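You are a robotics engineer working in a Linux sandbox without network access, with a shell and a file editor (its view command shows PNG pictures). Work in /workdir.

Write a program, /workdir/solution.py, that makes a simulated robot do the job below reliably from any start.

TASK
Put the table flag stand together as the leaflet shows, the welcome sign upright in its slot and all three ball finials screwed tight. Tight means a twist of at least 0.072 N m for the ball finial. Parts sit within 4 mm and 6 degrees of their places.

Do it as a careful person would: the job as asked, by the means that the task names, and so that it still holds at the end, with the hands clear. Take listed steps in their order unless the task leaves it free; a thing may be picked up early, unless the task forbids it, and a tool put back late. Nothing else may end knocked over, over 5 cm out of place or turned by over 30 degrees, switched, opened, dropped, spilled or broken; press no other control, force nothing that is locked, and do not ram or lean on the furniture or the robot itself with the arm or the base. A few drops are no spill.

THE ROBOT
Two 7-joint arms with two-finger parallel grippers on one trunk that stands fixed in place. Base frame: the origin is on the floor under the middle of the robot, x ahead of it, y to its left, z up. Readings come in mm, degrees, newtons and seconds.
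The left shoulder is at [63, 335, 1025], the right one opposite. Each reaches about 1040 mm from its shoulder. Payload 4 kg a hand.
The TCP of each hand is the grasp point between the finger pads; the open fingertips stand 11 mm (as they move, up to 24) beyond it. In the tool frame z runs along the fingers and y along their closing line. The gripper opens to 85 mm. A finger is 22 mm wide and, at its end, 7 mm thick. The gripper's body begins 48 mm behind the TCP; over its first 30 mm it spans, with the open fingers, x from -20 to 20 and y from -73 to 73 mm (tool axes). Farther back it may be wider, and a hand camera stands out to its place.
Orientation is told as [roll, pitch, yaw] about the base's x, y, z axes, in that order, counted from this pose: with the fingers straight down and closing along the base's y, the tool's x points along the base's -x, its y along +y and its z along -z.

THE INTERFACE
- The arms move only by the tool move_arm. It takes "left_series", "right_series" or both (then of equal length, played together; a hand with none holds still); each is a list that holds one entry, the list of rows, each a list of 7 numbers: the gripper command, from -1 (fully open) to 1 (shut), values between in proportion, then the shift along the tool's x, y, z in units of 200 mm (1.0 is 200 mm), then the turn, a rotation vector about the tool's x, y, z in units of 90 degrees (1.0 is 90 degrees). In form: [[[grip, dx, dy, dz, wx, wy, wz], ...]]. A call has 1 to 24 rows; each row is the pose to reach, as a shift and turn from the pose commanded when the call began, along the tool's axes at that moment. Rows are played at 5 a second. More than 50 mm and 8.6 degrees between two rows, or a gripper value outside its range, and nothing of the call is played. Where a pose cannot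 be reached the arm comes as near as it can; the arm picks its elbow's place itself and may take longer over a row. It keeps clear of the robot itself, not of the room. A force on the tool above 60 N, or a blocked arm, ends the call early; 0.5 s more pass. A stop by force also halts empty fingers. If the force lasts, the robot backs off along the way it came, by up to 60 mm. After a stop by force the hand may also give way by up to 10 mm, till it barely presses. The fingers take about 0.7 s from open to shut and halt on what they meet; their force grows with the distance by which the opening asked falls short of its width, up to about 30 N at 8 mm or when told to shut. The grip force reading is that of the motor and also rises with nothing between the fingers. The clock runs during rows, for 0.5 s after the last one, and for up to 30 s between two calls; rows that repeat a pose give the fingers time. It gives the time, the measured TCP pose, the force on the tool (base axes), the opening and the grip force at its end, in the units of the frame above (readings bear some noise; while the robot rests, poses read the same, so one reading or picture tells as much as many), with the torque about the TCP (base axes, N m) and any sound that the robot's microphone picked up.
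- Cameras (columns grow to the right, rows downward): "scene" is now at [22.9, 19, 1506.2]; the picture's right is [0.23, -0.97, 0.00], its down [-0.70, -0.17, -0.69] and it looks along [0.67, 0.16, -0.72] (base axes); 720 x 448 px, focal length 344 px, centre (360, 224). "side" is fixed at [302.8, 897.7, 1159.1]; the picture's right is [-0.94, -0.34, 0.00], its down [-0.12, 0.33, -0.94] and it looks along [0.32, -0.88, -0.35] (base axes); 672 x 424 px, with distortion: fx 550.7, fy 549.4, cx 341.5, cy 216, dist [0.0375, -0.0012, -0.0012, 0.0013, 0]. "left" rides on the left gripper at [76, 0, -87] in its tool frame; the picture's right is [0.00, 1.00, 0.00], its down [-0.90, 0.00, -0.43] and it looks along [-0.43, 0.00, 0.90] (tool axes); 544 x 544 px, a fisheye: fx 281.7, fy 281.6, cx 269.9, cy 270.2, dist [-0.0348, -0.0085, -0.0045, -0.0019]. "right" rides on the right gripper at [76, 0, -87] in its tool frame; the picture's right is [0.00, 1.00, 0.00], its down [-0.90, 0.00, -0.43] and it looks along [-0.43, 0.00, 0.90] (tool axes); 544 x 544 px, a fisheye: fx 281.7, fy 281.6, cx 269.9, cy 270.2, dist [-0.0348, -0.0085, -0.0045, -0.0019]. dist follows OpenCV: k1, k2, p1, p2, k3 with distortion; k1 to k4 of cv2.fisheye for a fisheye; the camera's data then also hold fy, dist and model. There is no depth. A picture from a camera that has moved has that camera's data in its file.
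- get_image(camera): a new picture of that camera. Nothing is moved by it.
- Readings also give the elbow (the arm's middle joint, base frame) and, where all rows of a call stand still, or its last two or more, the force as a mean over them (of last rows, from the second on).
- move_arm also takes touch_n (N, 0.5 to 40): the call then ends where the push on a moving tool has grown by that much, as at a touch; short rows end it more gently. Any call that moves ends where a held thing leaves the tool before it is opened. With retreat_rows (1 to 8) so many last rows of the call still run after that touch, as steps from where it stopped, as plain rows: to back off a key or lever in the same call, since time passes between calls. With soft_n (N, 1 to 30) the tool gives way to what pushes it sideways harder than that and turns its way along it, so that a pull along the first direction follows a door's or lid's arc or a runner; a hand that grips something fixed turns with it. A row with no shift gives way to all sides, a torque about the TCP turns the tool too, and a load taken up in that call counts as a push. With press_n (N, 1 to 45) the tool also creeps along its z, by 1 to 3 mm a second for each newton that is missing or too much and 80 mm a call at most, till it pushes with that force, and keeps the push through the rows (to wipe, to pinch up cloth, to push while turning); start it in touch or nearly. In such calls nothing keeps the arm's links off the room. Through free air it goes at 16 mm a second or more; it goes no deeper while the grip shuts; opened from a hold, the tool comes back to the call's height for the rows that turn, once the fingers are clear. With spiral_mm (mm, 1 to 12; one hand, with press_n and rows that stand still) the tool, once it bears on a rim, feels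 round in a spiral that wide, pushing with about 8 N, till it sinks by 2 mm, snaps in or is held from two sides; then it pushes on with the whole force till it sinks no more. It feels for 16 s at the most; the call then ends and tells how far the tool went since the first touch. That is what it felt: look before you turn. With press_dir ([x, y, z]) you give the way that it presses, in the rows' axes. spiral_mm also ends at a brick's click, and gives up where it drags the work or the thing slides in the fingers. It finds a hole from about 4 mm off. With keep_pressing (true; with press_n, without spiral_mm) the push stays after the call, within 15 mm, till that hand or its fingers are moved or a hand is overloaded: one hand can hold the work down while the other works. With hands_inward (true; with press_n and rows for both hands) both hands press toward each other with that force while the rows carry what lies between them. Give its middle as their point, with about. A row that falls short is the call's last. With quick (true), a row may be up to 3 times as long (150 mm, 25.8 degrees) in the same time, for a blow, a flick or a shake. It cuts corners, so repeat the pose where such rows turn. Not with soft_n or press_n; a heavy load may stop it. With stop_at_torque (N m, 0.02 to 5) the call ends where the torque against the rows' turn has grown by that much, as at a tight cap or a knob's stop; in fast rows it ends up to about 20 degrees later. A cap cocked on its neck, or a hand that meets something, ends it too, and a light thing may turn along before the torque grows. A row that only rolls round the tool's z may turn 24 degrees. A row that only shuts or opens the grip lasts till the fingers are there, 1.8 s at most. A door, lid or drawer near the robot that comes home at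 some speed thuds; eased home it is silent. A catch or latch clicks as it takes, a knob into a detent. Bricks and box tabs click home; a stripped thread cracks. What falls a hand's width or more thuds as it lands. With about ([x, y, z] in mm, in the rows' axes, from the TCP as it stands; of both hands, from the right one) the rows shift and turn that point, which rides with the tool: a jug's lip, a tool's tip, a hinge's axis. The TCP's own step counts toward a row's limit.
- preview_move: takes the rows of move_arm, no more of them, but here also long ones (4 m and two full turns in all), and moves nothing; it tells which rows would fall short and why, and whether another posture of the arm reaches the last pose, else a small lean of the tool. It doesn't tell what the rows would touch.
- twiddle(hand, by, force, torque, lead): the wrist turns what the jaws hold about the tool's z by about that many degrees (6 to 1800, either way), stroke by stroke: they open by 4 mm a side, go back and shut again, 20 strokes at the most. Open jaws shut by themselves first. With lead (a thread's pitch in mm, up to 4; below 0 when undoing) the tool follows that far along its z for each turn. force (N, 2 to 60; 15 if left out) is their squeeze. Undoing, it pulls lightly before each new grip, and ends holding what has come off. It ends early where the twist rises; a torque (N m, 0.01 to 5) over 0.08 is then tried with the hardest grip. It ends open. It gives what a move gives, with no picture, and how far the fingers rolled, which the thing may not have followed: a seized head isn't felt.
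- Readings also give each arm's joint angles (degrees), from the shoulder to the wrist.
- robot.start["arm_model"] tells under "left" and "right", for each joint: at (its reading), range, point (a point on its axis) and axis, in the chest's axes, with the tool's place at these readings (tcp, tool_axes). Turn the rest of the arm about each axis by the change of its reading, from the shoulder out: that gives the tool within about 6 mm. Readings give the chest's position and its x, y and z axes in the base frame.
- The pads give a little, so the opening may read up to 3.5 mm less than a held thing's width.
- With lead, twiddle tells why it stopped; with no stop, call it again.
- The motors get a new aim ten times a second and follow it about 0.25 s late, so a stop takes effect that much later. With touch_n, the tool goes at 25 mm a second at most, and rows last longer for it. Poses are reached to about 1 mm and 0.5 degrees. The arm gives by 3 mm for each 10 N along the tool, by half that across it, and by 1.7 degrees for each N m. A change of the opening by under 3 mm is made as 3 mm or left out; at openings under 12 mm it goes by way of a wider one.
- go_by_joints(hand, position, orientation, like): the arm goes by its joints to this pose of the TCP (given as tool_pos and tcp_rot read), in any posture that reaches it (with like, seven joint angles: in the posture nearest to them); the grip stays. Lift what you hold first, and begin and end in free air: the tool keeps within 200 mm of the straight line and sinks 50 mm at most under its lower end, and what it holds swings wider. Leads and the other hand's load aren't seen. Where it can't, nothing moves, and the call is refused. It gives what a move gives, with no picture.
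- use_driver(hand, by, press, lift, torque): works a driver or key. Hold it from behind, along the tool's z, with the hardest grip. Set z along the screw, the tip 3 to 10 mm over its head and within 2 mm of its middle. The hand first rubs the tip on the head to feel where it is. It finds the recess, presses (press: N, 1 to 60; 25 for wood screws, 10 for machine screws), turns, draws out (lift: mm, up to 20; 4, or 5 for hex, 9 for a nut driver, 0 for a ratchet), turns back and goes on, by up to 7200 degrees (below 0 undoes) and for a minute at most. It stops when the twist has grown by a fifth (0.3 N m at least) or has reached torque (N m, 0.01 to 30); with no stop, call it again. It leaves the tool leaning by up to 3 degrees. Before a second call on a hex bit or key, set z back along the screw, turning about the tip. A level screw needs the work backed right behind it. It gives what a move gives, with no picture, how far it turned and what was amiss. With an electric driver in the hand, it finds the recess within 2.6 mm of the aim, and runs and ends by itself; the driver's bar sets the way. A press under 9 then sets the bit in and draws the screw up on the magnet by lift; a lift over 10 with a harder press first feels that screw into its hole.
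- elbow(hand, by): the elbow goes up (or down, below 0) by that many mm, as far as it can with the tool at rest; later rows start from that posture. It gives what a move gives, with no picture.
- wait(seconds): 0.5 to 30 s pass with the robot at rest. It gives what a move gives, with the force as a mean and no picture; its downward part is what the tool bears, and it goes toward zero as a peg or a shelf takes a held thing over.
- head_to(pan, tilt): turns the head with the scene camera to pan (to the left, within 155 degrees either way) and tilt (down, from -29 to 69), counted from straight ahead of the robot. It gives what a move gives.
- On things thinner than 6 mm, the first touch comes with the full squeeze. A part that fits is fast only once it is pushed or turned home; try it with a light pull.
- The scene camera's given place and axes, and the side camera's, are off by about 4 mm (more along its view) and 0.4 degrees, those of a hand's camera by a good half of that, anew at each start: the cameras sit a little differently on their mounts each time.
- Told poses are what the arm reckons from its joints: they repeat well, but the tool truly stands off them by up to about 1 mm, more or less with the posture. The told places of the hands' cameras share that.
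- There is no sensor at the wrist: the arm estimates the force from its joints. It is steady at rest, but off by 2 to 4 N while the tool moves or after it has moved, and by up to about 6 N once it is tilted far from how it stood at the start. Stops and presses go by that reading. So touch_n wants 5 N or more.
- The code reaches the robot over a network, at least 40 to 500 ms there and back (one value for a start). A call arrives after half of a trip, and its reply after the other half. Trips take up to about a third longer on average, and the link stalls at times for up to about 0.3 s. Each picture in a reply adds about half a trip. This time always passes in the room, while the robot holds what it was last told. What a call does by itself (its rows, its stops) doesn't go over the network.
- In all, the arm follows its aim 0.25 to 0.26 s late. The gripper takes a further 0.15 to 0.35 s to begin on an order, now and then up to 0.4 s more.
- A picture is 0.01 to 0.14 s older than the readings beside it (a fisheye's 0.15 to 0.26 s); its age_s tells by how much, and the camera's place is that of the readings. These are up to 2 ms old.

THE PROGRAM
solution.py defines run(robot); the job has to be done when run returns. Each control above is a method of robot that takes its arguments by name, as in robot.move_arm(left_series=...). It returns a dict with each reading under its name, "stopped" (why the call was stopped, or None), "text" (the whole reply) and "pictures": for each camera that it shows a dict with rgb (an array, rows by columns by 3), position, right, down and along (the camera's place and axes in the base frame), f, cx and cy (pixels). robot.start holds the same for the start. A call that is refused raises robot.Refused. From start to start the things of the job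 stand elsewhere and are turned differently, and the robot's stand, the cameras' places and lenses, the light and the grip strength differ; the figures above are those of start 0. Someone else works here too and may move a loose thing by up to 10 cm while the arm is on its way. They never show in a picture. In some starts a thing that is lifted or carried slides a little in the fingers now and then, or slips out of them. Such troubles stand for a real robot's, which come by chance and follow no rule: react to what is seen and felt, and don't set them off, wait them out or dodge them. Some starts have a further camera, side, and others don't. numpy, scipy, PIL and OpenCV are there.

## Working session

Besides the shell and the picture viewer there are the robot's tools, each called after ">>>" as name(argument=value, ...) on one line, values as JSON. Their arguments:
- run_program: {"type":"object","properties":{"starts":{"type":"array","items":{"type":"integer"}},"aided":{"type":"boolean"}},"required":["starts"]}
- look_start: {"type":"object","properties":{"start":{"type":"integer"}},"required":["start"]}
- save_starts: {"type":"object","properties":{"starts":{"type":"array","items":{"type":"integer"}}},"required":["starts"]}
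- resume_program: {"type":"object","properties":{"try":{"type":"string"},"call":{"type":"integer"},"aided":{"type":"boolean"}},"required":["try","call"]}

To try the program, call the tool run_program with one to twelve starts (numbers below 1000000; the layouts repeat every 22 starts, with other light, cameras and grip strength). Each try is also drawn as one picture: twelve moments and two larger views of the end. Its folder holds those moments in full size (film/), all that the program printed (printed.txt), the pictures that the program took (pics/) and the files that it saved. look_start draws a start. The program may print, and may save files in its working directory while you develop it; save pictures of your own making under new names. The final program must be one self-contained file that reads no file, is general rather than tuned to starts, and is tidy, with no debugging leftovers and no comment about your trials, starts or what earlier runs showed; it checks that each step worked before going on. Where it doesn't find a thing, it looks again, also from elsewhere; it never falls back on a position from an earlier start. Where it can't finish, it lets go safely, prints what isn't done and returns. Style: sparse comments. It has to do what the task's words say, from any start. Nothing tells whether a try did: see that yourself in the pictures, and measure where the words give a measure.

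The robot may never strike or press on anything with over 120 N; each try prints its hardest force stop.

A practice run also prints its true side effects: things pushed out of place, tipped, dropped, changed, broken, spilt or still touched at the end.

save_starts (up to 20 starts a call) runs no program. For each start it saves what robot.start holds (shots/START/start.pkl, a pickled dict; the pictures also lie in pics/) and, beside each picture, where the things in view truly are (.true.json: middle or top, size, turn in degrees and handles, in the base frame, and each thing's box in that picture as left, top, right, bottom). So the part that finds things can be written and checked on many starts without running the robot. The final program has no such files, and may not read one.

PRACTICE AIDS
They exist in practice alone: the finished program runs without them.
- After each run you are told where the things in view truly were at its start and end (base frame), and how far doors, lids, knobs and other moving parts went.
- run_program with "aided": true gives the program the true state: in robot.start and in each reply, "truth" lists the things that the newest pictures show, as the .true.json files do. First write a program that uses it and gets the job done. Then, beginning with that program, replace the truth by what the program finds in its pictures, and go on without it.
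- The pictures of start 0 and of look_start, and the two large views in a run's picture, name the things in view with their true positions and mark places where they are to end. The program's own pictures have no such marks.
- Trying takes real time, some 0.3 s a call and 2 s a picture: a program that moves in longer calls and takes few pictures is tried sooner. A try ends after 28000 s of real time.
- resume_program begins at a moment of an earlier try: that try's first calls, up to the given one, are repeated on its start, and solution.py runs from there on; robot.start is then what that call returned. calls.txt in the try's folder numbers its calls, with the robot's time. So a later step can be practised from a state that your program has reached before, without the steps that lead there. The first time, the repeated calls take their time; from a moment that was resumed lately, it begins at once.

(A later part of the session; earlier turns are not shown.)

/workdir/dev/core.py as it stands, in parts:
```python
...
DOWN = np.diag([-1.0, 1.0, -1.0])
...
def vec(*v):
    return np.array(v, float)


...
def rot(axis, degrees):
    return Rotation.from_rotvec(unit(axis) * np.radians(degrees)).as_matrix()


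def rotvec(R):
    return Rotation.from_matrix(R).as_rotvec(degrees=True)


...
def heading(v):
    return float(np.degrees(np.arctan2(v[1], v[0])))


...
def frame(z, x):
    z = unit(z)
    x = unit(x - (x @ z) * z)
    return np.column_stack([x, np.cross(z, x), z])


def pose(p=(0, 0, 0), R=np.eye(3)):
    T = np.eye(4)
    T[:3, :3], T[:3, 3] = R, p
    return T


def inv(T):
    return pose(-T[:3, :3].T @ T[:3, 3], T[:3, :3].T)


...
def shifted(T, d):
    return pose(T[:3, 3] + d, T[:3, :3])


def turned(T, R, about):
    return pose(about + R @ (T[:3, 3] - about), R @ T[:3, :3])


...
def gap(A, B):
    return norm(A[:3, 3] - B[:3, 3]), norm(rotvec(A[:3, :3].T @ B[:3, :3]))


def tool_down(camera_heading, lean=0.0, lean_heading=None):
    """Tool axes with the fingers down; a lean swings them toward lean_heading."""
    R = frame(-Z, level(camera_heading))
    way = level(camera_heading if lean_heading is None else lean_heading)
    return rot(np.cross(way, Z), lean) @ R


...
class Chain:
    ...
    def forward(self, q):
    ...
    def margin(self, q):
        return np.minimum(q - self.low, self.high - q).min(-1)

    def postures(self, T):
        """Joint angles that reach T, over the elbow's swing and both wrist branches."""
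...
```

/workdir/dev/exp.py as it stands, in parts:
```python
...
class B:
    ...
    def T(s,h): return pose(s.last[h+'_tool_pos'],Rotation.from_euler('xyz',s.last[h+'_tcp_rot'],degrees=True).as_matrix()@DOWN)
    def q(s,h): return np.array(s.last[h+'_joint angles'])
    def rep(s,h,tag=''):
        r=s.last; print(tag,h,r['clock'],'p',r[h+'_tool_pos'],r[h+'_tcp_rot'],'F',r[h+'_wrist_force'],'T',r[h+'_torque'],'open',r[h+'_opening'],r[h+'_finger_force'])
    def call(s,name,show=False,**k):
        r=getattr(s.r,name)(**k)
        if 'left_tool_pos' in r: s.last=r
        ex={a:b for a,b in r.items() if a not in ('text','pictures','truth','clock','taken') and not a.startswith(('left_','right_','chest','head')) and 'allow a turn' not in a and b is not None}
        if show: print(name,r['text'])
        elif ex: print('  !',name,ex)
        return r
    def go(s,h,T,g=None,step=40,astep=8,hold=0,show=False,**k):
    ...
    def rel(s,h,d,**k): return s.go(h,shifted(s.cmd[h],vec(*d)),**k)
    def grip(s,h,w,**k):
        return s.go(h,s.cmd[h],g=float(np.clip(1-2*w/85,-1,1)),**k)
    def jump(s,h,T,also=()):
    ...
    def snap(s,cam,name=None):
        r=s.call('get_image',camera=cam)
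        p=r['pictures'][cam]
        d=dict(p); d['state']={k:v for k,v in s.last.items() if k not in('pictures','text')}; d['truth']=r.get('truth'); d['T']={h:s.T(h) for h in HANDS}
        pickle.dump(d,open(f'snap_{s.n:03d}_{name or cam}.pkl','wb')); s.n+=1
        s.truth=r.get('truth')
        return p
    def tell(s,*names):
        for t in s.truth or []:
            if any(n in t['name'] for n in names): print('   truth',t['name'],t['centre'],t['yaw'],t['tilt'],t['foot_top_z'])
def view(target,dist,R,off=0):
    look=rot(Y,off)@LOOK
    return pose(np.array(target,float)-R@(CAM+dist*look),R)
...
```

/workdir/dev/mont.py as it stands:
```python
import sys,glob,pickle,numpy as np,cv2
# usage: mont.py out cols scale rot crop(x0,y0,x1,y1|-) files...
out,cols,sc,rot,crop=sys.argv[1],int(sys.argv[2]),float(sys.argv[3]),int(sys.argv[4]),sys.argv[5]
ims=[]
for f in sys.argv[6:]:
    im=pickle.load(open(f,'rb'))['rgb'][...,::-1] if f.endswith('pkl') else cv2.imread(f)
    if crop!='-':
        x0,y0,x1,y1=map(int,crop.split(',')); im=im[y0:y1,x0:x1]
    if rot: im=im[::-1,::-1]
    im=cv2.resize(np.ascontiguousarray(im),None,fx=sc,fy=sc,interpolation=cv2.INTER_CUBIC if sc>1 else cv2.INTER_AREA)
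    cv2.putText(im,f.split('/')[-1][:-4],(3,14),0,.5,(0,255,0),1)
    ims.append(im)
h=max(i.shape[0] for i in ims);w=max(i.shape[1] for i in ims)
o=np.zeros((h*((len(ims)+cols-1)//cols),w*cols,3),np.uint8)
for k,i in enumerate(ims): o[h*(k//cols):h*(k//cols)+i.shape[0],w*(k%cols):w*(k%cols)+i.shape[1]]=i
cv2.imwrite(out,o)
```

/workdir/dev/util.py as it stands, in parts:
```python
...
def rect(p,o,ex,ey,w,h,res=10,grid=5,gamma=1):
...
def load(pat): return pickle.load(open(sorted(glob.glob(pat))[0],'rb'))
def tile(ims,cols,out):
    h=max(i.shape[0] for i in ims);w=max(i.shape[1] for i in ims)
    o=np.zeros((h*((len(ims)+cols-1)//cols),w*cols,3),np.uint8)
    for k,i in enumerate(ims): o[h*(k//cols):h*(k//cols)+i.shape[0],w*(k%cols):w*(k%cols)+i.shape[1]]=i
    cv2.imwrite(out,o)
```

```bash
cd /workdir && head -52 runs/013_start7/printed.txt | cut -c1-220; python dev/mont.py /tmp/m.png 4 0.7 1 - runs/013_start7/snap_002*.pkl runs/013_start7/snap_003*.pkl runs/013_start7/snap_006*.pkl  runs/013_start7/snap_009*.pkl; ls runs/013_start7
```

```text
  ! twiddle {'fingers rolled': 100.0, 'strokes': 2}
   truth short mast [732.0, 253.0, 818.0] -95.0 0 [749.0, 886.0]
   truth ball finial [732.0, 253.0, 899.0] 71.0 0 [884.0, 914.0]
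  ! twiddle {'fingers rolled': -100.0, 'strokes': 2}
   truth short mast [732.0, 253.0, 818.0] 5.0 0 [749.0, 886.0]
   truth ball finial [732.0, 253.0, 899.0] 171.0 0 [884.0, 914.0]
[ 83.2  53.4  60.4 110.   21.5 -18.7 -68.5]
 right 160.5 p [642.6, 237.6, 829.5] [0.9, 80.2, -169.2] F [-3.0, -1.7, 1.4] T [-0.18, -0.03, 0.17] open 34.0 0.1
[ 92.9 101.1  84.2  71.9 -15.4   9.8 -84.9]
 right 161.7 p [720.0, 251.3, 805.2] [1.1, 80.1, -169.1] F [-1.8, -2.6, 1.5] T [-0.21, 0.15, 0.43] open 34.0 0.2
 right 163.3 p [719.9, 250.9, 805.3] [0.8, 80.1, -169.3] F [-0.9, -1.0, 0.0] T [-0.21, -0.06, 0.18] open 11.6 37.8
   truth flag stand base [709.0, 165.0, 755.0] -95.0 0 [740.0, 770.0]
   truth short mast [732.0, 253.0, 818.0] 5.0 0 [749.0, 886.0]
   truth white flag [731.0, 217.0, 851.0] -92.0 1 [822.0, 879.0]
   truth ball finial [732.0, 253.0, 899.0] 171.0 0 [884.0, 914.0]
  ! twiddle {'fingers rolled': 360.0, 'strokes': 3}
 left 186.9 p [730.1, 252.9, 915.3] [-0.3, 0.2, 59.5] F [0.9, -0.5, 0.5] T [0.11, -0.05, 0.15] open 26.0 0.0
 right 186.9 p [719.7, 251.0, 805.3] [0.8, 80.1, -169.3] F [-2.9, -0.4, 1.9] T [-0.26, 0.18, 0.11] open 11.6 38.3
   truth short mast [732.0, 253.0, 818.0] 4.0 0 [749.0, 886.0]
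   truth white flag [730.0, 217.0, 851.0] -92.0 2 [822.0, 879.0]
   truth ball finial [732.0, 253.0, 898.0] 171.0 0 [883.0, 913.0]
  ! move_arm {'left hand out of reach, approached as far as the arm can': 'row 11 (row 11: joint 7 at its end (1 is at the shoulder); short by 0.0 mm and 5.0 degrees)'}
  ! twiddle {'fingers rolled': 360.0, 'strokes': 4}
 left 231.1 p [731.0, 253.1, 909.4] [0.5, 0.1, 158.8] F [-0.3, 0.0, -0.5] T [-0.08, -0.13, 0.04] open 26.0 0.1
 right 231.1 p [719.6, 251.0, 805.4] [0.8, 80.1, -169.3] F [-1.4, -1.3, 1.6] T [-0.2, 0.14, 0.31] open 11.6 37.6
   truth short mast [732.0, 253.0, 818.0] 0.0 0 [749.0, 887.0]
   truth white flag [727.0, 218.0, 851.0] -96.0 2 [822.0, 879.0]
   truth ball finial [731.0, 253.0, 897.0] 168.0 0 [882.0, 912.0]
  ! twiddle {'fingers rolled': 360.0, 'strokes': 3}
 left 256.9 p [731.8, 254.0, 913.0] [0.1, 0.1, 59.8] F [1.7, 0.3, -0.6] T [-0.01, 0.19, 0.07] open 26.0 0.2
 right 256.9 p [719.8, 250.9, 805.3] [0.9, 80.1, -169.3] F [-1.9, -2.3, 3.3] T [-0.32, 0.51, 0.17] open 11.6 37.7
   truth short mast [732.0, 253.0, 818.0] -1.0 0 [749.0, 886.0]
   truth white flag [727.0, 218.0, 851.0] -97.0 2 [822.0, 879.0]
   truth ball finial [732.0, 253.0, 896.0] 168.0 0 [881.0, 911.0]
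  ! move_arm {'left hand out of reach, approached as far as the arm can': 'row 11 (row 11: joint 7 at its end (1 is at the shoulder); short by 0.0 mm and 4.0 degrees)'}
  ! twiddle {'stopped': 'the grip shut on nothing', 'fingers rolled': 0.0, 'strokes': 0}
 left 278.3 p [723.4, 258.0, 907.3] [0.1, -0.3, 157.3] F [-3.1, 3.9, 0.0] T [-0.23, 0.12, 0.09] open 0.0 27.4
 right 278.3 p [721.5, 249.9, 806.1] [-2.3, 80.1, -172.5] F [1.2, -1.8, 6.0] T [0.01, 0.39, 0.21] open 11.6 37.4
   truth short mast [735.0, 252.0, 818.0] -5.0 5 [749.0, 888.0]
   truth white flag [731.0, 217.0, 852.0] -102.0 5 [823.0, 880.0]
   truth ball finial [742.0, 252.0, 897.0] 168.0 5 [881.0, 913.0]
clock: 278.3
left_tool_pos: [723.4, 258.0, 907.3]
left_tcp_rot: [0.1, -0.3, 157.3]
left_wrist_force: [-3.1, 3.9, 0.0]
left_mean force: [-0.46, 3.16, 0.94]
left_torque: [-0.23, 0.12, 0.09]
left_opening: 0.0
left_finger_force: 27.4
left_joint angles: [-9.0, 72.8, -83.8, 36.4, 74.7, 100.4, -5.2]
left_elbow: [453.1, 404.1, 1154.9]
right_tool_pos: [721.5, 249.9, 806.1]
calls.txt
film
film.png
pics
printed.txt
snap_000_tw.pkl
snap_001_tw.pkl
snap_002_hold.pkl
snap_003_hold.pkl
snap_004_side.pkl
snap_005_scene.pkl
snap_006_tw.pkl
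snap_007_tw.pkl
snap_008_tw.pkl
snap_009_tw.pkl
solution.py
```

View /tmp/m.png

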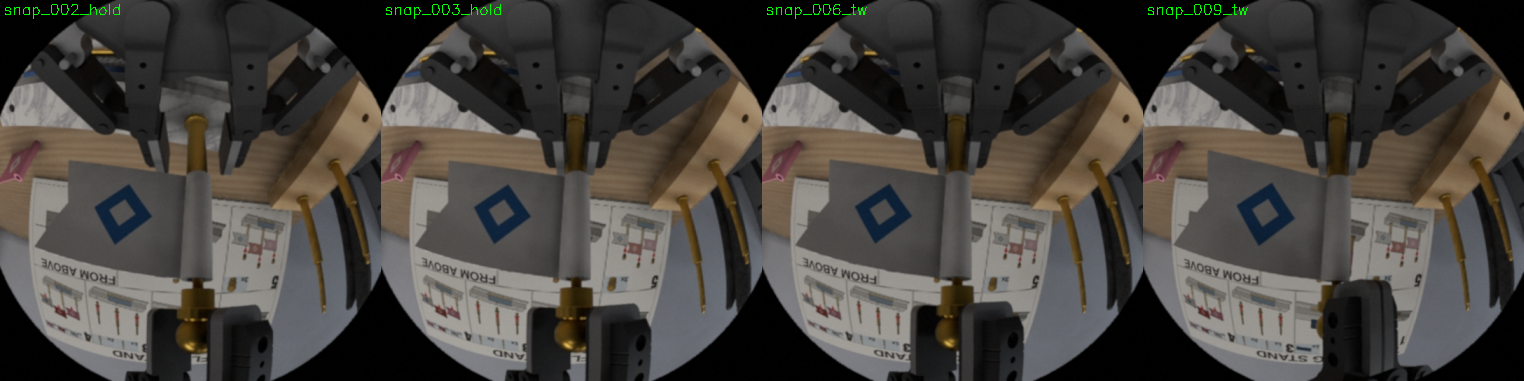

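```bash
cd /workdir && tail -14 runs/013_start7/calls.txt; cat dev/core.py dev/exp.py > solution.py && cat >> solution.py <<'EOF'
def run(robot):
    b=B(robot); L,R='left','right'
    b.g[L]=0.35; b.g[R]=1
    m=vec(732,253.5,0)
    def aim(z):
        b.cmd[L]=b.T(L); b.go(L,pose((m[0],m[1],z),tool_down(heading(b.T(L)[:3,0]))),g=0.35)
    for i in range(5):
        aim(913-i)
        r=b.call('twiddle',hand=L,by=360,lead=1.0,force=15,torque=0.09); b.rep(L); b.snap(R,'tw'); b.tell('finial','short','white')
        if r['stopped'] or r['fingers rolled']<350: print(r['text'][-300:]); break
    aim(911); print(b.q(L))
    # over-tighten by plain rows
    for k in range(2):
        b.go(L,turned(b.cmd[L],rot(Z,40),m),g=0.35,astep=20); b.grip(L,0); b.rep(L)
        for j in range(8):
            b.go(L,turned(b.cmd[L],rot(Z,-5),m),hold=2); b.snap(R,'ot'); r=b.last
            print(k,j,r['left_torque'],r['right_torque'],[(t['name'][:5],t['yaw'],t['foot_top_z'][0]) for t in b.truth if abs(t['centre'][1]-253)<60 and t['centre'][0]>690])
        b.grip(L,28)
EOF
sed -i 's/if any(n in t\[.name.\] for n in names): print/if any(n in t["name"] for n in names) and abs(t["centre"][1]-253)<100 and t["centre"][0]>690: print/' solution.py
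```

```text
90 163.4 s get_image
91 163.6 s get_image
92 163.8 s get_image
93 186.9 s twiddle
94 187.0 s get_image
95 190.7 s move_arm
96 231.1 s twiddle
97 231.2 s get_image
98 234.1 s move_arm
99 256.9 s twiddle
100 257.0 s get_image
101 261.1 s move_arm
102 278.3 s twiddle
103 278.4 s get_image
```

>>> resume_program(try="013_start7", call=100, aided=true)

```text
start 7: the program ran to its end; ended at 402 s after 51 calls; force stops 0; side effects: flags mast0 is still touched; picture: runs/014_start7/film.png
truly, at the start (base frame, mm): flag stand base middle [712.0, 164.0, 755.0], turned -95.0 degrees; short mast middle [672.0, 410.0, 816.0], turned 0.0 degrees; pink flag middle [803.0, 28.0, 767.0], turned -73.0 degrees; tall mast middle [812.0, 411.0, 833.0], turned 0.0 degrees; red flag middle [642.0, -217.0, 767.0], turned -60.0 degrees; short mast middle [742.0, 411.0, 816.0], turned 0.0 degrees; white flag middle [561.0, 7.0, 767.0], turned -6.0 degrees; welcome sign middle [592.0, 196.0, 766.0], turned -87.0 degrees; ball finial middle [625.0, 312.0, 749.0], turned 105.0 degrees; ball finial middle [536.0, 170.0, 749.0], turned -175.0 degrees; ball finial middle [551.0, 306.0, 749.0], turned -10.0 degrees; sign holder middle [592.0, 196.0, 748.0], turned -87.0 degrees; mast holder middle [742.0, 411.0, 754.0], turned -90.0 degrees; flag holder middle [735.0, -127.0, 761.0], turned -92.0 degrees
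truly, at the end (base frame, mm): flag stand base middle [709.0, 165.0, 755.0], turned -95.0 degrees; short mast middle [732.0, 253.0, 818.0], turned -9.0 degrees; pink flag middle [803.0, 28.0, 767.0], turned -73.0 degrees; tall mast middle [812.0, 411.0, 833.0], turned 0.0 degrees; red flag middle [642.0, -217.0, 767.0], turned -60.0 degrees; short mast middle [742.0, 411.0, 816.0], turned 0.0 degrees; white flag middle [722.0, 220.0, 851.0], turned -106.0 degrees; welcome sign middle [685.0, 167.0, 766.0], turned -96.0 degrees; ball finial middle [625.0, 312.0, 749.0], turned 105.0 degrees; ball finial middle [536.0, 170.0, 749.0], turned -175.0 degrees; ball finial middle [732.0, 253.0, 894.0], turned 118.0 degrees; sign holder middle [591.0, 196.0, 748.0], turned -87.0 degrees; mast holder middle [742.0, 411.0, 754.0], turned -90.0 degrees; leaflet middle [961.0, 229.0, 873.0], turned -91.0 degrees; flag holder middle [735.0, -127.0, 761.0], turned -92.0 degrees
 77.1] F [1.6, -0.3, -0.3] T [-0.19, 0.16, -0.05] open 17.7 37.3
0 0 [-0.1, -0.37, 0.05] [-0.49, 0.63, 0.13] [('short', -4.0, 749.0), ('white', -101.0, 824.0), ('ball ', 138.0, 879.0), ('leafl', -91.0, 740.0)]
0 1 [-0.17, -0.07, -0.12] [-0.3, 0.0, 0.03] [('short', -5.0, 749.0), ('white', -102.0, 824.0), ('ball ', 133.0, 879.0), ('leafl', -91.0, 740.0)]
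0 2 [-0.19, -0.25, 0.1] [-0.1, 0.38, -0.16] [('short', -6.0, 749.0), ('white', -103.0, 824.0), ('ball ', 129.0, 879.0), ('leafl', -91.0, 740.0)]
0 3 [-0.54, 0.03, -0.02] [0.01, 0.29, 0.13] [('short', -7.0, 749.0), ('white', -103.0, 824.0), ('ball ', 125.0, 879.0), ('leafl', -91.0, 740.0)]
0 4 [-0.13, 0.06, 0.0] [-0.24, 0.34, 0.19] [('short', -8.0, 749.0), ('white', -105.0, 824.0), ('ball ', 121.0, 879.0), ('leafl', -91.0, 740.0)]
0 5 [-0.21, 0.04, -0.07] [-0.07, 0.38, 0.24] [('short', -9.0, 749.0), ('white', -106.0, 824.0), ('ball ', 120.0, 879.0), ('leafl', -91.0, 740.0)]
0 6 [-0.04, 0.32, 0.02] [-0.31, 0.0, 0.47] [('short', -9.0, 749.0), ('white', -106.0, 824.0), ('ball ', 120.0, 879.0), ('leafl', -91.0, 740.0)]
0 7 [-0.21, 0.22, 0.07] [-0.26, -0.13, 0.28] [('short', -9.0, 749.0), ('white', -106.0, 824.0), ('ball ', 120.0, 879.0), ('leafl', -91.0, 740.0)]
 left 389.3 p [731.9, 253.4, 911.3] [0.0, 0.2, 77.2] F [1.2, -0.4, 0.1] T [-0.14, 0.3, 0.03] open 17.7 37.7
1 0 [-0.12, 0.12, -0.01] [-0.3, -0.15, 0.36] [('short', -9.0, 749.0), ('white', -106.0, 824.0), ('ball ', 120.0, 879.0), ('leafl', -91.0, 740.0)]
1 1 [-0.19, 0.05, 0.08] [-0.17, -0.05, 0.24] [('short', -9.0, 749.0), ('white', -106.0, 824.0), ('ball ', 119.0, 879.0), ('leafl', -91.0, 740.0)]
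1 2 [-0.16, -0.03, 0.1] [-0.31, 0.37, 0.43] [('short', -9.0, 749.0), ('white', -106.0, 824.0), ('ball ', 119.0, 879.0), ('leafl', -91.0, 740.0)]
1 3 [-0.24, -0.04, 0.12] [-0.13, 0.01, 0.27] [('short', -9.0, 749.0), ('white', -106.0, 824.0), ('ball ', 119.0, 879.0), ('leafl', -91.0, 740.0)]
1 4 [-0.19, 0.09, 0.14] [-0.13, 0.21, 0.36] [('short', -9.0, 749.0), ('white', -106.0, 824.0), ('ball ', 119.0, 879.0), ('leafl', -91.0, 740.0)]
1 5 [0.03, -0.02, 0.13] [-0.29, 0.09, 0.59] [('short', -9.0, 749.0), ('white', -106.0, 824.0), ('ball ', 118.0, 879.0), ('leafl', -91.0, 740.0)]
1 6 [-0.19, -0.23, -0.06] [-0.09, 0.24, 0.41] [('short', -9.0, 749.0), ('white', -106.0, 824.0), ('ball ', 118.0, 879.0), ('leafl', -91.0, 740.0)]
1 7 [-0.46, -0.13, -0.14] [-0.06, 0.2, -0.11] [('short', -9.0, 749.0), ('white', -106.0, 824.0), ('ball ', 118.0, 879.0), ('leafl', -91.0, 740.0)]
```

```bash
cd /workdir && head -32 runs/014_start7/printed.txt | cut -c1-260; ls runs/014_start7 | head -20
```

```text
  ! twiddle {'fingers rolled': 360.0, 'strokes': 3}
 left 290.1 p [731.3, 252.9, 912.7] [-0.8, -0.5, 59.9] F [-0.2, 0.3, 0.3] T [-0.22, -0.1, -0.01] open 25.6 0.0
   truth short mast [732.0, 253.0, 818.0] -1.0 0 [749.0, 886.0]
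   truth white flag [727.0, 218.0, 851.0] -98.0 2 [822.0, 879.0]
   truth ball finial [732.0, 253.0, 896.0] 168.0 0 [881.0, 911.0]
  ! twiddle {'fingers rolled': 360.0, 'strokes': 3}
 left 322.9 p [730.9, 252.8, 911.1] [-0.5, -0.5, 59.7] F [-0.1, 1.6, -1.2] T [-0.3, -0.05, 0.03] open 25.6 0.0
   truth short mast [732.0, 253.0, 818.0] -2.0 0 [749.0, 886.0]
   truth white flag [726.0, 218.0, 851.0] -99.0 2 [822.0, 879.0]
   truth ball finial [731.0, 253.0, 895.0] 167.0 0 [880.0, 910.0]
  ! twiddle {'fingers rolled': 360.0, 'strokes': 3}
 left 356.0 p [731.7, 254.2, 910.1] [-0.2, -0.1, 59.4] F [0.8, 1.0, -0.1] T [-0.11, -0.02, -0.15] open 26.0 0.1
   truth short mast [732.0, 253.0, 818.0] -2.0 0 [749.0, 886.0]
   truth white flag [726.0, 218.0, 852.0] -99.0 0 [824.0, 879.0]
   truth ball finial [732.0, 253.0, 894.0] 166.0 0 [879.0, 909.0]
  ! twiddle {'stopped': 'the twist at the wrist rose to the torque asked for', 'fingers rolled': 17.0, 'strokes': 2}
 left 370.2 p [731.7, 253.0, 910.4] [-0.2, -0.1, 37.1] F [-0.2, 1.6, -0.9] T [-0.37, -0.09, 0.1] open 26.0 0.0
   truth short mast [732.0, 253.0, 818.0] -3.0 0 [749.0, 886.0]
   truth white flag [725.0, 219.0, 852.0] -100.0 0 [824.0, 879.0]
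   truth ball finial [731.0, 253.0, 894.0] 142.0 0 [879.0, 909.0]
80.5, 104.4, 89.3, 54.4, -16.3, 15.1, -87.5]
right_elbow: [138.9, 68.1, 914.2]
chest position: [-0.1, -0.1, 1024.8]
chest axes: [[1.0, 0.0, 0.0], [0.0, 1.0, 0.0], [0.0, 0.0, 1.0]]
head pan, tilt: [8.9, 46.5]
fingers rolled: 17.0
strokes: 2
stopped: the twist at the wrist rose to the torque asked for
[  1.1  60.5 -20.8  33.9  18.   87.1 130.4]
 left 374.3 p [731.6, 253.1, 910.9] [0.1, 0.1, 77.1] F [1.6, -0.3, -0.3] T [-0.19, 0.16, -0.05] open 17.7 37.3
0 0 [-0.1, -0.37, 0.05] [-0.49, 0.63, 0.13] [('short', -4.0, 749.0), ('white', -101.0, 824.0), ('ball ', 138.0, 879.0), ('leafl', -91.0, 740.0)]
0 1 [-0.17, -0.07, -0.12] [-0.3, 0.0, 0.03] [('short', -5.0, 749.0), ('white', -102.0, 824.0), ('ball ', 133.0, 879.0), ('leafl', -91.0, 740.0)]
calls.txt
film
film.png
pics
printed.txt
snap_000_tw.pkl
snap_001_tw.pkl
snap_002_tw.pkl
snap_003_tw.pkl
snap_004_ot.pkl
snap_005_ot.pkl
snap_006_ot.pkl
snap_007_ot.pkl
snap_008_ot.pkl
snap_009_ot.pkl
snap_010_ot.pkl
snap_011_ot.pkl
snap_012_ot.pkl
snap_013_ot.pkl
snap_014_ot.pkl
```

```bash
cd /workdir && cat dev/core.py dev/exp.py > solution.py && cat >> solution.py <<'EOF'
def run(robot):
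    b=B(robot); L,R='left','right'
    b.g[L]=0.3; b.g[R]=1
    m=vec(732,253.5,902)
    def at(h,z): 
        H=tool_down(h,25); return pose(vec(m[0],m[1],z)-16*H[:,2],H)
    b.rel(L,(0,0,60))
    T=shifted(at(30,902),vec(0,0,60))
    c=b.ch[L]; q=c.postures(T); el=c.forward(q)[2][:,3]
    q=q[np.argmax(np.minimum(c.margin(q),25)*2+el[:,2]*.1)]
    t0=b.last['clock']
    b.call('go_by_joints',hand=L,position=T[:3,3].tolist(),orientation=Rotation.from_matrix(T[:3,:3]@DOWN).as_euler('xyz',degrees=True).tolist(),like=q.tolist()); b.cmd[L]=T
    print(q,b.q(L),b.last['clock']-t0,gap(T,b.T(L)))
    z=902
    b.go(L,at(30,z))
    for k in range(13):
        t0=b.last['clock']
        b.grip(L,0)
        A=b.cmd[L]; w=A[:3,:3].T@(-Z); n=12
        rows=[[1.0,*(w*.22*i/n/200),*(w*100*i/n/90)] for i in range(1,n+1)]
        r=b.call('move_arm',left_series=[[[float(x) for x in q] for q in rows]],about=[0,0,16],stop_at_torque=0.1)
        h=heading(b.T(L)[:3,2]); z-=.22
        Tq=r['left_torque'],r['right_torque']
        b.cmd[L]=b.T(L) if r['stopped'] else at(-70,z)
        b.grip(L,28); b.snap(R,'o')
        b.cmd[L]=b.T(L)
        A=b.cmd[L]; D=[inv(A)@at(h+(30-h)*i/13,z) for i in range(1,14)]
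        b.call('move_arm',left_series=[[[b.g[L],*map(float,d[:3,3]/200),*map(float,rotvec(d[:3,:3])/90)] for d in D]]); b.cmd[L]=at(30,z)
        print(k,round(h),Tq,round(b.last['clock']-t0,1),b.q(L),[(t['name'][:5],t['yaw'],t['foot_top_z'][0]) for t in b.truth if abs(t['centre'][1]-253)<60 and 690<t['centre'][0]<800])
EOF
```

```text
(no output)
```

>>> resume_program(try="013_start7", call=100, aided=true)

```text
start 7: the program ran to its end; ended at 378 s after 68 calls; force stops 0; side effects: flags mast0 is still touched; picture: runs/015_start7/film.png
truly, at the start (base frame, mm): flag stand base middle [712.0, 164.0, 755.0], turned -95.0 degrees; short mast middle [672.0, 410.0, 816.0], turned 0.0 degrees; pink flag middle [803.0, 28.0, 767.0], turned -73.0 degrees; tall mast middle [812.0, 411.0, 833.0], turned 0.0 degrees; red flag middle [642.0, -217.0, 767.0], turned -60.0 degrees; short mast middle [742.0, 411.0, 816.0], turned 0.0 degrees; white flag middle [561.0, 7.0, 767.0], turned -6.0 degrees; welcome sign middle [592.0, 196.0, 766.0], turned -87.0 degrees; ball finial middle [625.0, 312.0, 749.0], turned 105.0 degrees; ball finial middle [536.0, 170.0, 749.0], turned -175.0 degrees; ball finial middle [551.0, 306.0, 749.0], turned -10.0 degrees; sign holder middle [592.0, 196.0, 748.0], turned -87.0 degrees; mast holder middle [742.0, 411.0, 754.0], turned -90.0 degrees; flag holder middle [735.0, -127.0, 761.0], turned -92.0 degrees
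truly, at the end (base frame, mm): flag stand base middle [709.0, 165.0, 755.0], turned -95.0 degrees; short mast middle [732.0, 253.0, 818.0], turned -4.0 degrees; pink flag middle [803.0, 28.0, 767.0], turned -73.0 degrees; tall mast middle [812.0, 411.0, 833.0], turned 0.0 degrees; red flag middle [642.0, -217.0, 767.0], turned -60.0 degrees; short mast middle [742.0, 411.0, 816.0], turned 0.0 degrees; white flag middle [724.0, 219.0, 851.0], turned -101.0 degrees; welcome sign middle [685.0, 167.0, 766.0], turned -96.0 degrees; ball finial middle [625.0, 312.0, 749.0], turned 105.0 degrees; ball finial middle [536.0, 170.0, 749.0], turned -175.0 degrees; ball finial middle [731.0, 254.0, 894.0], turned -33.0 degrees; sign holder middle [591.0, 196.0, 748.0], turned -87.0 degrees; mast holder middle [742.0, 411.0, 754.0], turned -90.0 degrees; leaflet middle [961.0, 229.0, 873.0], turned -91.0 degrees; flag holder middle [735.0, -127.0, 761.0], turned -92.0 degrees
 amount asked; the commanded pose is now the measured one', 'stopped in row 4 (left hand)': 'the torque grew by the amount asked; the commanded pose is now the measured one'}
4 12 ([-0.2, -0.03, 0.0], [-0.23, 0.55, 0.24]) 7.2 [ 17.6  43.2   5.5  72.5  18.6  47.7 -54.8] [('short', -3.0, 749.0), ('white', -100.0, 822.0), ('ball ', 172.0, 881.0)]
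5 -69 ([-0.02, -0.08, -0.01], [-0.29, 0.68, 0.34]) 8.9 [ 17.   43.    5.   72.6  18.1  47.6 -54.3] [('short', -3.0, 749.0), ('white', -100.0, 822.0), ('ball ', 72.0, 880.0)]
6 -69 ([-0.26, -0.19, -0.01], [-0.42, 0.69, 0.44]) 9.3 [ 17.1  43.    4.7  72.7  19.2  47.5 -55.3] [('short', -4.0, 749.0), ('white', -100.0, 822.0), ('ball ', -28.0, 880.0)]
  ! move_arm {'stopped': 'stopped in row 4 (left hand): the torque grew by the amount asked; the commanded pose is now the measured one', 'stopped in row 4 (left hand)': 'the torque grew by the amount asked; the commanded pose is now the measured one'}
7 14 ([-0.18, -0.03, 0.03], [-0.27, 0.32, 0.3]) 7.3 [ 17.3  43.1   5.2  72.7  18.4  47.2 -54.6] [('short', -4.0, 749.0), ('white', -100.0, 822.0), ('ball ', -45.0, 880.0)]
  ! move_arm {'stopped': 'stopped in row 3 (left hand): the torque grew by the amount asked; the commanded pose is now the measured one', 'stopped in row 3 (left hand)': 'the torque grew by the amount asked; the commanded pose is now the measured one'}
8 16 ([-0.11, -0.21, 0.02], [-0.33, -0.04, 0.0]) 7.3 [ 17.8  43.3   5.9  72.3  18.   47.8 -54.4] [('short', -4.0, 749.0), ('white', -100.0, 822.0), ('ball ', -58.0, 880.0)]
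9 -70 ([-0.18, -0.27, -0.14], [-0.52, 0.49, 0.35]) 9.0 [ 18.1  43.3   6.6  72.3  17.2  47.7 -54.1] [('short', -4.0, 749.0), ('white', -101.0, 822.0), ('ball ', -159.0, 880.0)]
10 -70 ([-0.38, -0.07, -0.04], [-0.45, 0.22, 0.46]) 8.8 [ 17.3  43.3   5.3  72.3  18.3  47.8 -54.7] [('short', -4.0, 749.0), ('white', -101.0, 822.0), ('ball ', 101.0, 880.0)]
  ! move_arm {'stopped': 'stopped in row 6 (left hand): the torque grew by the amount asked; the commanded pose is now the measured one', 'stopped in row 6 (left hand)': 'the torque grew by the amount asked; the commanded pose is now the measured one'}
11 -4 ([-0.23, -0.05, -0.09], [-0.6, -0.04, 0.25]) 7.6 [ 18.   43.3   6.4  72.4  17.4  47.5 -53.7] [('short', -4.0, 749.0), ('white', -101.0, 822.0), ('ball ', 67.0, 880.0)]
12 -69 ([-0.1, -0.06, -0.06], [-0.65, 0.28, 0.31]) 9.2 [ 18.1  43.2   6.8  72.3  16.6  47.5 -53.7] [('short', -4.0, 749.0), ('white', -101.0, 822.0), ('ball ', -33.0, 879.0)]
```

```bash
cd /workdir && cut -c1-260 runs/015_start7/printed.txt | head -20
```

```text
[ 14.58  40.01  -0.02  66.67  20.8   56.74 -53.55] [ 15.2  39.9   1.4  66.7  19.4  56.5 -52.5] 9.0 (0.3471315746531954, 0.19605238551341003)
0 -70 ([-0.2, -0.11, -0.11], [-0.42, 0.22, 0.1]) 8.9 [ 16.4  43.1   3.2  72.4  20.7  48.1 -56.2] [('short', -2.0, 749.0), ('white', -98.0, 822.0), ('ball ', 67.0, 881.0)]
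  ! move_arm {'stopped': 'stopped in row 5 (left hand): the torque grew by the amount asked; the commanded pose is now the measured one', 'stopped in row 5 (left hand)': 'the torque grew by the amount asked; the commanded pose is now the measured one'}
1 -6 ([-0.01, -0.12, -0.09], [-0.32, 0.36, 0.2]) 8.0 [ 17.1  43.2   4.5  72.3  19.5  48.1 -55.4] [('short', -2.0, 749.0), ('white', -98.0, 822.0), ('ball ', 31.0, 881.0)]
2 -69 ([-0.2, -0.07, -0.16], [-0.32, 0.66, 0.0]) 9.2 [ 16.7  43.1   3.8  72.5  20.1  47.8 -55.6] [('short', -2.0, 749.0), ('white', -99.0, 822.0), ('ball ', -69.0, 881.0)]
3 -70 ([-0.12, -0.06, -0.17], [-0.14, 0.45, 0.12]) 9.1 [ 17.1  43.4   4.5  71.8  19.2  48.6 -55.1] [('short', -3.0, 749.0), ('white', -100.0, 822.0), ('ball ', -169.0, 881.0)]
  ! move_arm {'stopped': 'stopped in row 4 (left hand): the torque grew by the amount asked; the commanded pose is now the measured one', 'stopped in row 4 (left hand)': 'the torque grew by the amount asked; the commanded pose is now the measured one'}
4 12 ([-0.2, -0.03, 0.0], [-0.23, 0.55, 0.24]) 7.2 [ 17.6  43.2   5.5  72.5  18.6  47.7 -54.8] [('short', -3.0, 749.0), ('white', -100.0, 822.0), ('ball ', 172.0, 881.0)]
5 -69 ([-0.02, -0.08, -0.01], [-0.29, 0.68, 0.34]) 8.9 [ 17.   43.    5.   72.6  18.1  47.6 -54.3] [('short', -3.0, 749.0), ('white', -100.0, 822.0), ('ball ', 72.0, 880.0)]
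6 -69 ([-0.26, -0.19, -0.01], [-0.42, 0.69, 0.44]) 9.3 [ 17.1  43.    4.7  72.7  19.2  47.5 -55.3] [('short', -4.0, 749.0), ('white', -100.0, 822.0), ('ball ', -28.0, 880.0)]
  ! move_arm {'stopped': 'stopped in row 4 (left hand): the torque grew by the amount asked; the commanded pose is now the measured one', 'stopped in row 4 (left hand)': 'the torque grew by the amount asked; the commanded pose is now the measured one'}
7 14 ([-0.18, -0.03, 0.03], [-0.27, 0.32, 0.3]) 7.3 [ 17.3  43.1   5.2  72.7  18.4  47.2 -54.6] [('short', -4.0, 749.0), ('white', -100.0, 822.0), ('ball ', -45.0, 880.0)]
  ! move_arm {'stopped': 'stopped in row 3 (left hand): the torque grew by the amount asked; the commanded pose is now the measured one', 'stopped in row 3 (left hand)': 'the torque grew by the amount asked; the commanded pose is now the measured one'}
8 16 ([-0.11, -0.21, 0.02], [-0.33, -0.04, 0.0]) 7.3 [ 17.8  43.3   5.9  72.3  18.   47.8 -54.4] [('short', -4.0, 749.0), ('white', -100.0, 822.0), ('ball ', -58.0, 880.0)]
9 -70 ([-0.18, -0.27, -0.14], [-0.52, 0.49, 0.35]) 9.0 [ 18.1  43.3   6.6  72.3  17.2  47.7 -54.1] [('short', -4.0, 749.0), ('white', -101.0, 822.0), ('ball ', -159.0, 880.0)]
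10 -70 ([-0.38, -0.07, -0.04], [-0.45, 0.22, 0.46]) 8.8 [ 17.3  43.3   5.3  72.3  18.3  47.8 -54.7] [('short', -4.0, 749.0), ('white', -101.0, 822.0), ('ball ', 101.0, 880.0)]
  ! move_arm {'stopped': 'stopped in row 6 (left hand): the torque grew by the amount asked; the commanded pose is now the measured one', 'stopped in row 6 (left hand)': 'the torque grew by the amount asked; the commanded pose is now the measured one'}
11 -4 ([-0.23, -0.05, -0.09], [-0.6, -0.04, 0.25]) 7.6 [ 18.   43.3   6.4  72.4  17.4  47.5 -53.7] [('short', -4.0, 749.0), ('white', -101.0, 822.0), ('ball ', 67.0, 880.0)]
12 -69 ([-0.1, -0.06, -0.06], [-0.65, 0.28, 0.31]) 9.2 [ 18.1  43.2   6.8  72.3  16.6  47.5 -53.7] [('short', -4.0, 749.0), ('white', -101.0, 822.0), ('ball ', -33.0, 879.0)]
```

```bash
cd /workdir && sed -n 100,116p runs/014_start7/calls.txt; python -c "
import pickle
d=pickle.load(open('runs/014_start7/snap_010_ot.pkl','rb'))
for t in d['truth']:
    if 'finial' in t['name'] or 'base' in t['name']: print(t)
"
cat dev/core.py dev/exp.py > solution.py && cat >> solution.py <<'EOF'
def run(robot):
    b=B(robot); L,R='left','right'
    b.g[L]=0.35; b.g[R]=1
    m=vec(732,253.5,0)
    def aim(z):
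        b.cmd[L]=b.T(L); b.go(L,pose((m[0],m[1],z),tool_down(heading(b.T(L)[:3,0]))),g=0.35)
    def rel():
        b.snap(R,'tw'); d={t['name']:t['yaw'] for t in b.truth if abs(t['centre'][1]-253)<60 and 690<t['centre'][0]<800}
        return d['ball finial']-d['short mast'],d['short mast']
    def mean(n):
        a=np.array([[r['left_torque'][2],r['right_torque'][2]] for r in (b.call('wait',seconds=0.5) for i in range(n))])
        return a.mean(0).round(3),a.std(0).round(3)
    aim(911); print(rel())
    b.go(L,turned(b.cmd[L],rot(Z,0),m),g=0.35,astep=20); b.grip(L,0); print('grip',mean(40),rel(),b.q(L))
    for j in range(8):
        b.go(L,turned(b.cmd[L],rot(Z,-9),m)); print(j,mean(40),rel())
    b.grip(L,28); print('open',mean(40),rel())
    for tq in (0.15,0.25,0.5):
        aim(911); r=b.call('twiddle',hand=L,by=120,lead=0.8,force=60,torque=tq); print(tq,rel())
EOF
```

```text
100 257.0 s get_image
101 258.4 s move_arm
102 290.1 s twiddle
103 290.2 s get_image
104 291.6 s move_arm
105 322.9 s twiddle
106 323.1 s get_image
107 324.7 s move_arm
108 356.0 s twiddle
109 356.1 s get_image
110 357.5 s move_arm
111 370.2 s twiddle
112 370.3 s get_image
113 371.7 s move_arm
114 372.9 s move_arm
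115 374.3 s move_arm
116 375.6 s move_arm
{'name': 'flag stand base', 'centre': [709.0, 165.0, 755.0], 'size': [240.0, 75.0, 30.0], 'yaw': -95.0, 'tilt': 0, 'foot_top_z': [740.0, 770.0]}
{'name': 'ball finial', 'centre': [625.0, 312.0, 749.0], 'size': [18.0, 18.0, 30.0], 'yaw': 105.0, 'tilt': 88, 'foot_top_z': [739.0, 758.0]}
{'name': 'ball finial', 'centre': [536.0, 170.0, 749.0], 'size': [18.0, 18.0, 30.0], 'yaw': -175.0, 'tilt': 88, 'foot_top_z': [739.0, 758.0]}
{'name': 'ball finial', 'centre': [731.0, 253.0, 894.0], 'size': [18.0, 18.0, 30.0], 'yaw': 120.0, 'tilt': 0, 'foot_top_z': [879.0, 909.0]}
```

>>> resume_program(try="014_start7", call=109, aided=true)

```text
start 7: the program ran to its end; ended at 882 s after 432 calls; force stops 0; side effects: flags mast0 is still touched; flags white is still touched; picture: runs/016_start7/film.png
truly, at the start (base frame, mm): flag stand base middle [712.0, 164.0, 755.0], turned -95.0 degrees; short mast middle [672.0, 410.0, 816.0], turned 0.0 degrees; pink flag middle [803.0, 28.0, 767.0], turned -73.0 degrees; tall mast middle [812.0, 411.0, 833.0], turned 0.0 degrees; red flag middle [642.0, -217.0, 767.0], turned -60.0 degrees; short mast middle [742.0, 411.0, 816.0], turned 0.0 degrees; white flag middle [561.0, 7.0, 767.0], turned -6.0 degrees; welcome sign middle [592.0, 196.0, 766.0], turned -87.0 degrees; ball finial middle [625.0, 312.0, 749.0], turned 105.0 degrees; ball finial middle [536.0, 170.0, 749.0], turned -175.0 degrees; ball finial middle [551.0, 306.0, 749.0], turned -10.0 degrees; sign holder middle [592.0, 196.0, 748.0], turned -87.0 degrees; mast holder middle [742.0, 411.0, 754.0], turned -90.0 degrees; flag holder middle [735.0, -127.0, 761.0], turned -92.0 degrees
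truly, at the end (base frame, mm): flag stand base middle [709.0, 165.0, 755.0], turned -95.0 degrees; short mast middle [732.0, 253.0, 818.0], turned -29.0 degrees; pink flag middle [803.0, 28.0, 767.0], turned -73.0 degrees; tall mast middle [812.0, 411.0, 833.0], turned 0.0 degrees; red flag middle [642.0, -217.0, 767.0], turned -60.0 degrees; short mast middle [742.0, 411.0, 816.0], turned 0.0 degrees; white flag middle [711.0, 225.0, 852.0], turned -126.0 degrees; welcome sign middle [685.0, 167.0, 766.0], turned -96.0 degrees; ball finial middle [625.0, 312.0, 749.0], turned 105.0 degrees; ball finial middle [536.0, 170.0, 749.0], turned -175.0 degrees; ball finial middle [732.0, 253.0, 894.0], turned 88.0 degrees; sign holder middle [591.0, 196.0, 748.0], turned -87.0 degrees; mast holder middle [742.0, 411.0, 754.0], turned -90.0 degrees; leaflet middle [961.0, 229.0, 873.0], turned -91.0 degrees; flag holder middle [735.0, -127.0, 761.0], turned -92.0 degrees
(168.0, -2.0)
grip (array([-0.  ,  0.27]), array([0.08, 0.16])) (169.0, -4.0) [  1.9  60.1 -17.5  34.2  15.2  86.6 108.9]
0 (array([ 0.07, -0.09]), array([0.01, 0.01])) (160.0, -4.0)
1 (array([-0.06, -0.12]), array([0.01, 0.01])) (151.0, -4.0)
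2 (array([0.  , 0.15]), array([0.07, 0.15])) (143.0, -6.0)
3 (array([0.01, 0.28]), array([0.08, 0.14])) (135.0, -7.0)
4 (array([-0.  ,  0.23]), array([0.09, 0.14])) (130.0, -6.0)
5 (array([-0.01,  0.21]), array([0.08, 0.17])) (130.0, -6.0)
6 (array([-0.  ,  0.14]), array([0.07, 0.16])) (129.0, -6.0)
7 (array([0.01, 0.21]), array([0.08, 0.16])) (129.0, -6.0)
open (array([0.02, 0.29]), array([0.  , 0.01])) (129.0, -6.0)
  ! twiddle {'stopped': 'the twist at the wrist rose to the torque asked for', 'fingers rolled': 2.0, 'strokes': 2}
0.15 (133.0, -5.0)
  ! twiddle {'fingers rolled': 120.0, 'strokes': 3}
0.25 (128.0, -9.0)
  ! twiddle {'fingers rolled': 120.0, 'strokes': 3}
0.5 (117.0, -29.0)
```

```bash
cd /workdir && cat dev/core.py dev/exp.py > solution.py && cat >> solution.py <<'EOF'
def run(robot):
    b=B(robot); L,R='left','right'
    b.jump(R,pose((560,-60,900),tool_down(0)))
    H=frame(rot(X,-25)@vec(0,-1,0),Z)
    H=frame(rot(X,-25.4)@(-Y),Z)
    if (H@LOOK)[2]<-.2: H=frame(rot(X,25.4)@(-Y),Z)
    print(H@LOOK)
    b.jump(L,view((560,-60,990),290,H)); b.rep(L)
    for w in (85,40,0):
        b.grip(R,w); b.snap(L,'sideA'); b.snap(R,'own')
    b.go(R,pose((560,-60,900),tool_down(90)))
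    for w in (0,20,40,70,85):
        b.grip(R,w); b.snap(L,'sideB'); b.snap(R,'own')
    b.jump(L,pose((500,350,1050),tool_down(0)))
    c=vec(600,-134,744)
    b.jump(R,view(c,220,tool_down(-15))); b.snap(R,'flag')
    print([t for t in b.truth if 'pink' in t['name']])
EOF
```

```text
(no output)
```

>>> run_program(starts=[6], aided=true)

```text
start 6: the program crashed; ended at 10 s after 2 calls; force stops 0; side effects: none; picture: runs/017_start6/film.png
truly, at the start (base frame, mm): flag stand base middle [718.0, 127.0, 755.0], turned -90.0 degrees; short mast middle [550.0, 327.0, 816.0], turned -4.0 degrees; pink flag middle [600.0, -134.0, 744.0], turned -105.0 degrees; tall mast middle [690.0, 318.0, 833.0], turned -4.0 degrees; red flag middle [697.0, -47.0, 767.0], turned 178.0 degrees; short mast middle [620.0, 323.0, 816.0], turned -4.0 degrees; white flag middle [756.0, -152.0, 781.0], turned 9.0 degrees; welcome sign middle [639.0, 94.0, 766.0], turned -90.0 degrees; ball finial middle [792.0, 240.0, 749.0], turned 56.0 degrees; ball finial middle [534.0, -92.0, 749.0], turned -56.0 degrees; ball finial middle [562.0, 190.0, 749.0], turned 4.0 degrees; mast holder middle [620.0, 323.0, 754.0], turned -94.0 degrees; sign holder middle [639.0, 94.0, 748.0], turned -90.0 degrees; flag holder middle [732.0, -169.0, 761.0], turned -102.0 degrees
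truly, at the end (base frame, mm): flag stand base middle [718.0, 127.0, 755.0], turned -90.0 degrees; short mast middle [550.0, 327.0, 816.0], turned -4.0 degrees; pink flag middle [600.0, -134.0, 744.0], turned -105.0 degrees; tall mast middle [690.0, 318.0, 833.0], turned -4.0 degrees; red flag middle [697.0, -47.0, 767.0], turned 178.0 degrees; short mast middle [620.0, 323.0, 816.0], turned -4.0 degrees; white flag middle [756.0, -152.0, 781.0], turned 9.0 degrees; welcome sign middle [639.0, 94.0, 766.0], turned -90.0 degrees; ball finial middle [792.0, 240.0, 749.0], turned 56.0 degrees; ball finial middle [534.0, -92.0, 749.0], turned -56.0 degrees; ball finial middle [562.0, 190.0, 749.0], turned 4.0 degrees; sign holder middle [639.0, 94.0, 748.0], turned -90.0 degrees; flag holder middle [732.0, -169.0, 761.0], turned -102.0 degrees; mast holder middle [620.0, 323.0, 754.0], turned -94.0 degrees
[ 0. -1. -0.]
Traceback (most recent call last):
  File "solution.py", line 237, in run
    b.jump(L,view((560,-60,990),290,H)); b.rep(L)
    ~~~~~~^^^^^^^^^^^^^^^^^^^^^^^^^^^^^
  File "solution.py", line 212, in jump
    r=s.call('go_by_joints',hand=h,position=T[:3,3].tolist(),orientation=Rotation.from_matrix(T[:3,:3]@DOWN).as_euler('xyz',degrees=True).tolist(),like=q.tolist())
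  File "solution.py", line 186, in call
    r=getattr(s.r,name)(**k)
Refused: it found no way there; nothing moved
```

```bash
cd /workdir && cat dev/core.py dev/exp.py > solution.py && cat >> solution.py <<'EOF'
def run(robot):
    b=B(robot); L,R='left','right'
    b.jump(R,pose((560,-60,900),tool_down(0)))
    b.go(L,pose((500,350,1050),tool_down(180)))
    b.go(L,pose((520,350,1050),tool_down(-90)))
    H=tool_down(-90,100)
    b.go(L,pose((590,150,940),H)); b.rep(L)
    for w in (85,40,0):
        b.grip(R,w); b.snap(L,'sideA'); b.snap(R,'own')
    b.go(R,pose((580,-60,900),tool_down(-90)))
    for w in (0,20,40,70,85):
        b.grip(R,w); b.snap(L,'sideB'); b.snap(R,'own')
    b.go(L,pose((500,350,1050),tool_down(-90,30)))
    c=vec(600,-134,744)
    b.go(R,view(c,220,tool_down(-15))); b.snap(R,'flag')
    print([t for t in b.truth if 'pink' in t['name']])
EOF
```

```text
(no output)
```

>>> run_program(starts=[6], aided=true)

```text
start 6: the program ran to its end; ended at 38 s after 32 calls; force stops 0; side effects: none; picture: runs/018_start6/film.png
truly, at the start (base frame, mm): flag stand base middle [718.0, 127.0, 755.0], turned -90.0 degrees; short mast middle [550.0, 327.0, 816.0], turned -4.0 degrees; pink flag middle [600.0, -134.0, 744.0], turned -105.0 degrees; tall mast middle [690.0, 318.0, 833.0], turned -4.0 degrees; red flag middle [697.0, -47.0, 767.0], turned 178.0 degrees; short mast middle [620.0, 323.0, 816.0], turned -4.0 degrees; white flag middle [756.0, -152.0, 781.0], turned 9.0 degrees; welcome sign middle [639.0, 94.0, 766.0], turned -90.0 degrees; ball finial middle [792.0, 240.0, 749.0], turned 56.0 degrees; ball finial middle [534.0, -92.0, 749.0], turned -56.0 degrees; ball finial middle [562.0, 190.0, 749.0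], turned 4.0 degrees; mast holder middle [620.0, 323.0, 754.0], turned -94.0 degrees; sign holder middle [639.0, 94.0, 748.0], turned -90.0 degrees; flag holder middle [732.0, -169.0, 761.0], turned -102.0 degrees
truly, at the end (base frame, mm): flag stand base middle [718.0, 127.0, 755.0], turned -90.0 degrees; short mast middle [550.0, 327.0, 816.0], turned -4.0 degrees; pink flag middle [600.0, -134.0, 744.0], turned -105.0 degrees; tall mast middle [690.0, 318.0, 833.0], turned -4.0 degrees; red flag middle [697.0, -47.0, 767.0], turned 178.0 degrees; short mast middle [620.0, 323.0, 816.0], turned -4.0 degrees; white flag middle [756.0, -152.0, 781.0], turned 9.0 degrees; welcome sign middle [639.0, 94.0, 766.0], turned -90.0 degrees; ball finial middle [792.0, 240.0, 749.0], turned 56.0 degrees; ball finial middle [534.0, -92.0, 749.0], turned -56.0 degrees; ball finial middle [562.0, 190.0, 749.0], turned 4.0 degrees; flag holder middle [732.0, -169.0, 761.0], turned -102.0 degrees; sign holder middle [639.0, 94.0, 748.0], turned -90.0 degrees; mast holder middle [620.0, 323.0, 754.0], turned -94.0 degrees; leaflet middle [953.0, 169.0, 873.0], turned -82.0 degrees
 left 17.8 p [590.5, 150.7, 940.2] [-178.5, 80.1, -88.4] F [2.8, -1.9, 3.4] T [0.83, -0.23, -0.03] open 85.2 0.1
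[{'name': 'pink flag', 'centre': [600.0, -134.0, 744.0], 'size': [85.0, 14.0, 55.0], 'yaw': -105.0, 'tilt': 90, 'foot_top_z': [734.0, 755.0]}]
```

```bash
cd /workdir && cat > /tmp/a.py <<'EOF'
import sys; sys.path.insert(0,'dev')
from util import *
D='runs/018_start6/'
ims=[]
for n,ax in (('000',0),('006',1),('010',1),('014',1)):
    p=load(D+f'snap_{n}*'); T=p['T']['right']; o=T[:3,3]-T[:3,2]*80
    ims.append(rect(p,o,T[:3,ax],-T[:3,2],200,260,res=2,grid=10,gamma=.6))
tile(ims,4,'/tmp/m.png')
EOF
python /tmp/a.py
```

```text
(no output)
```

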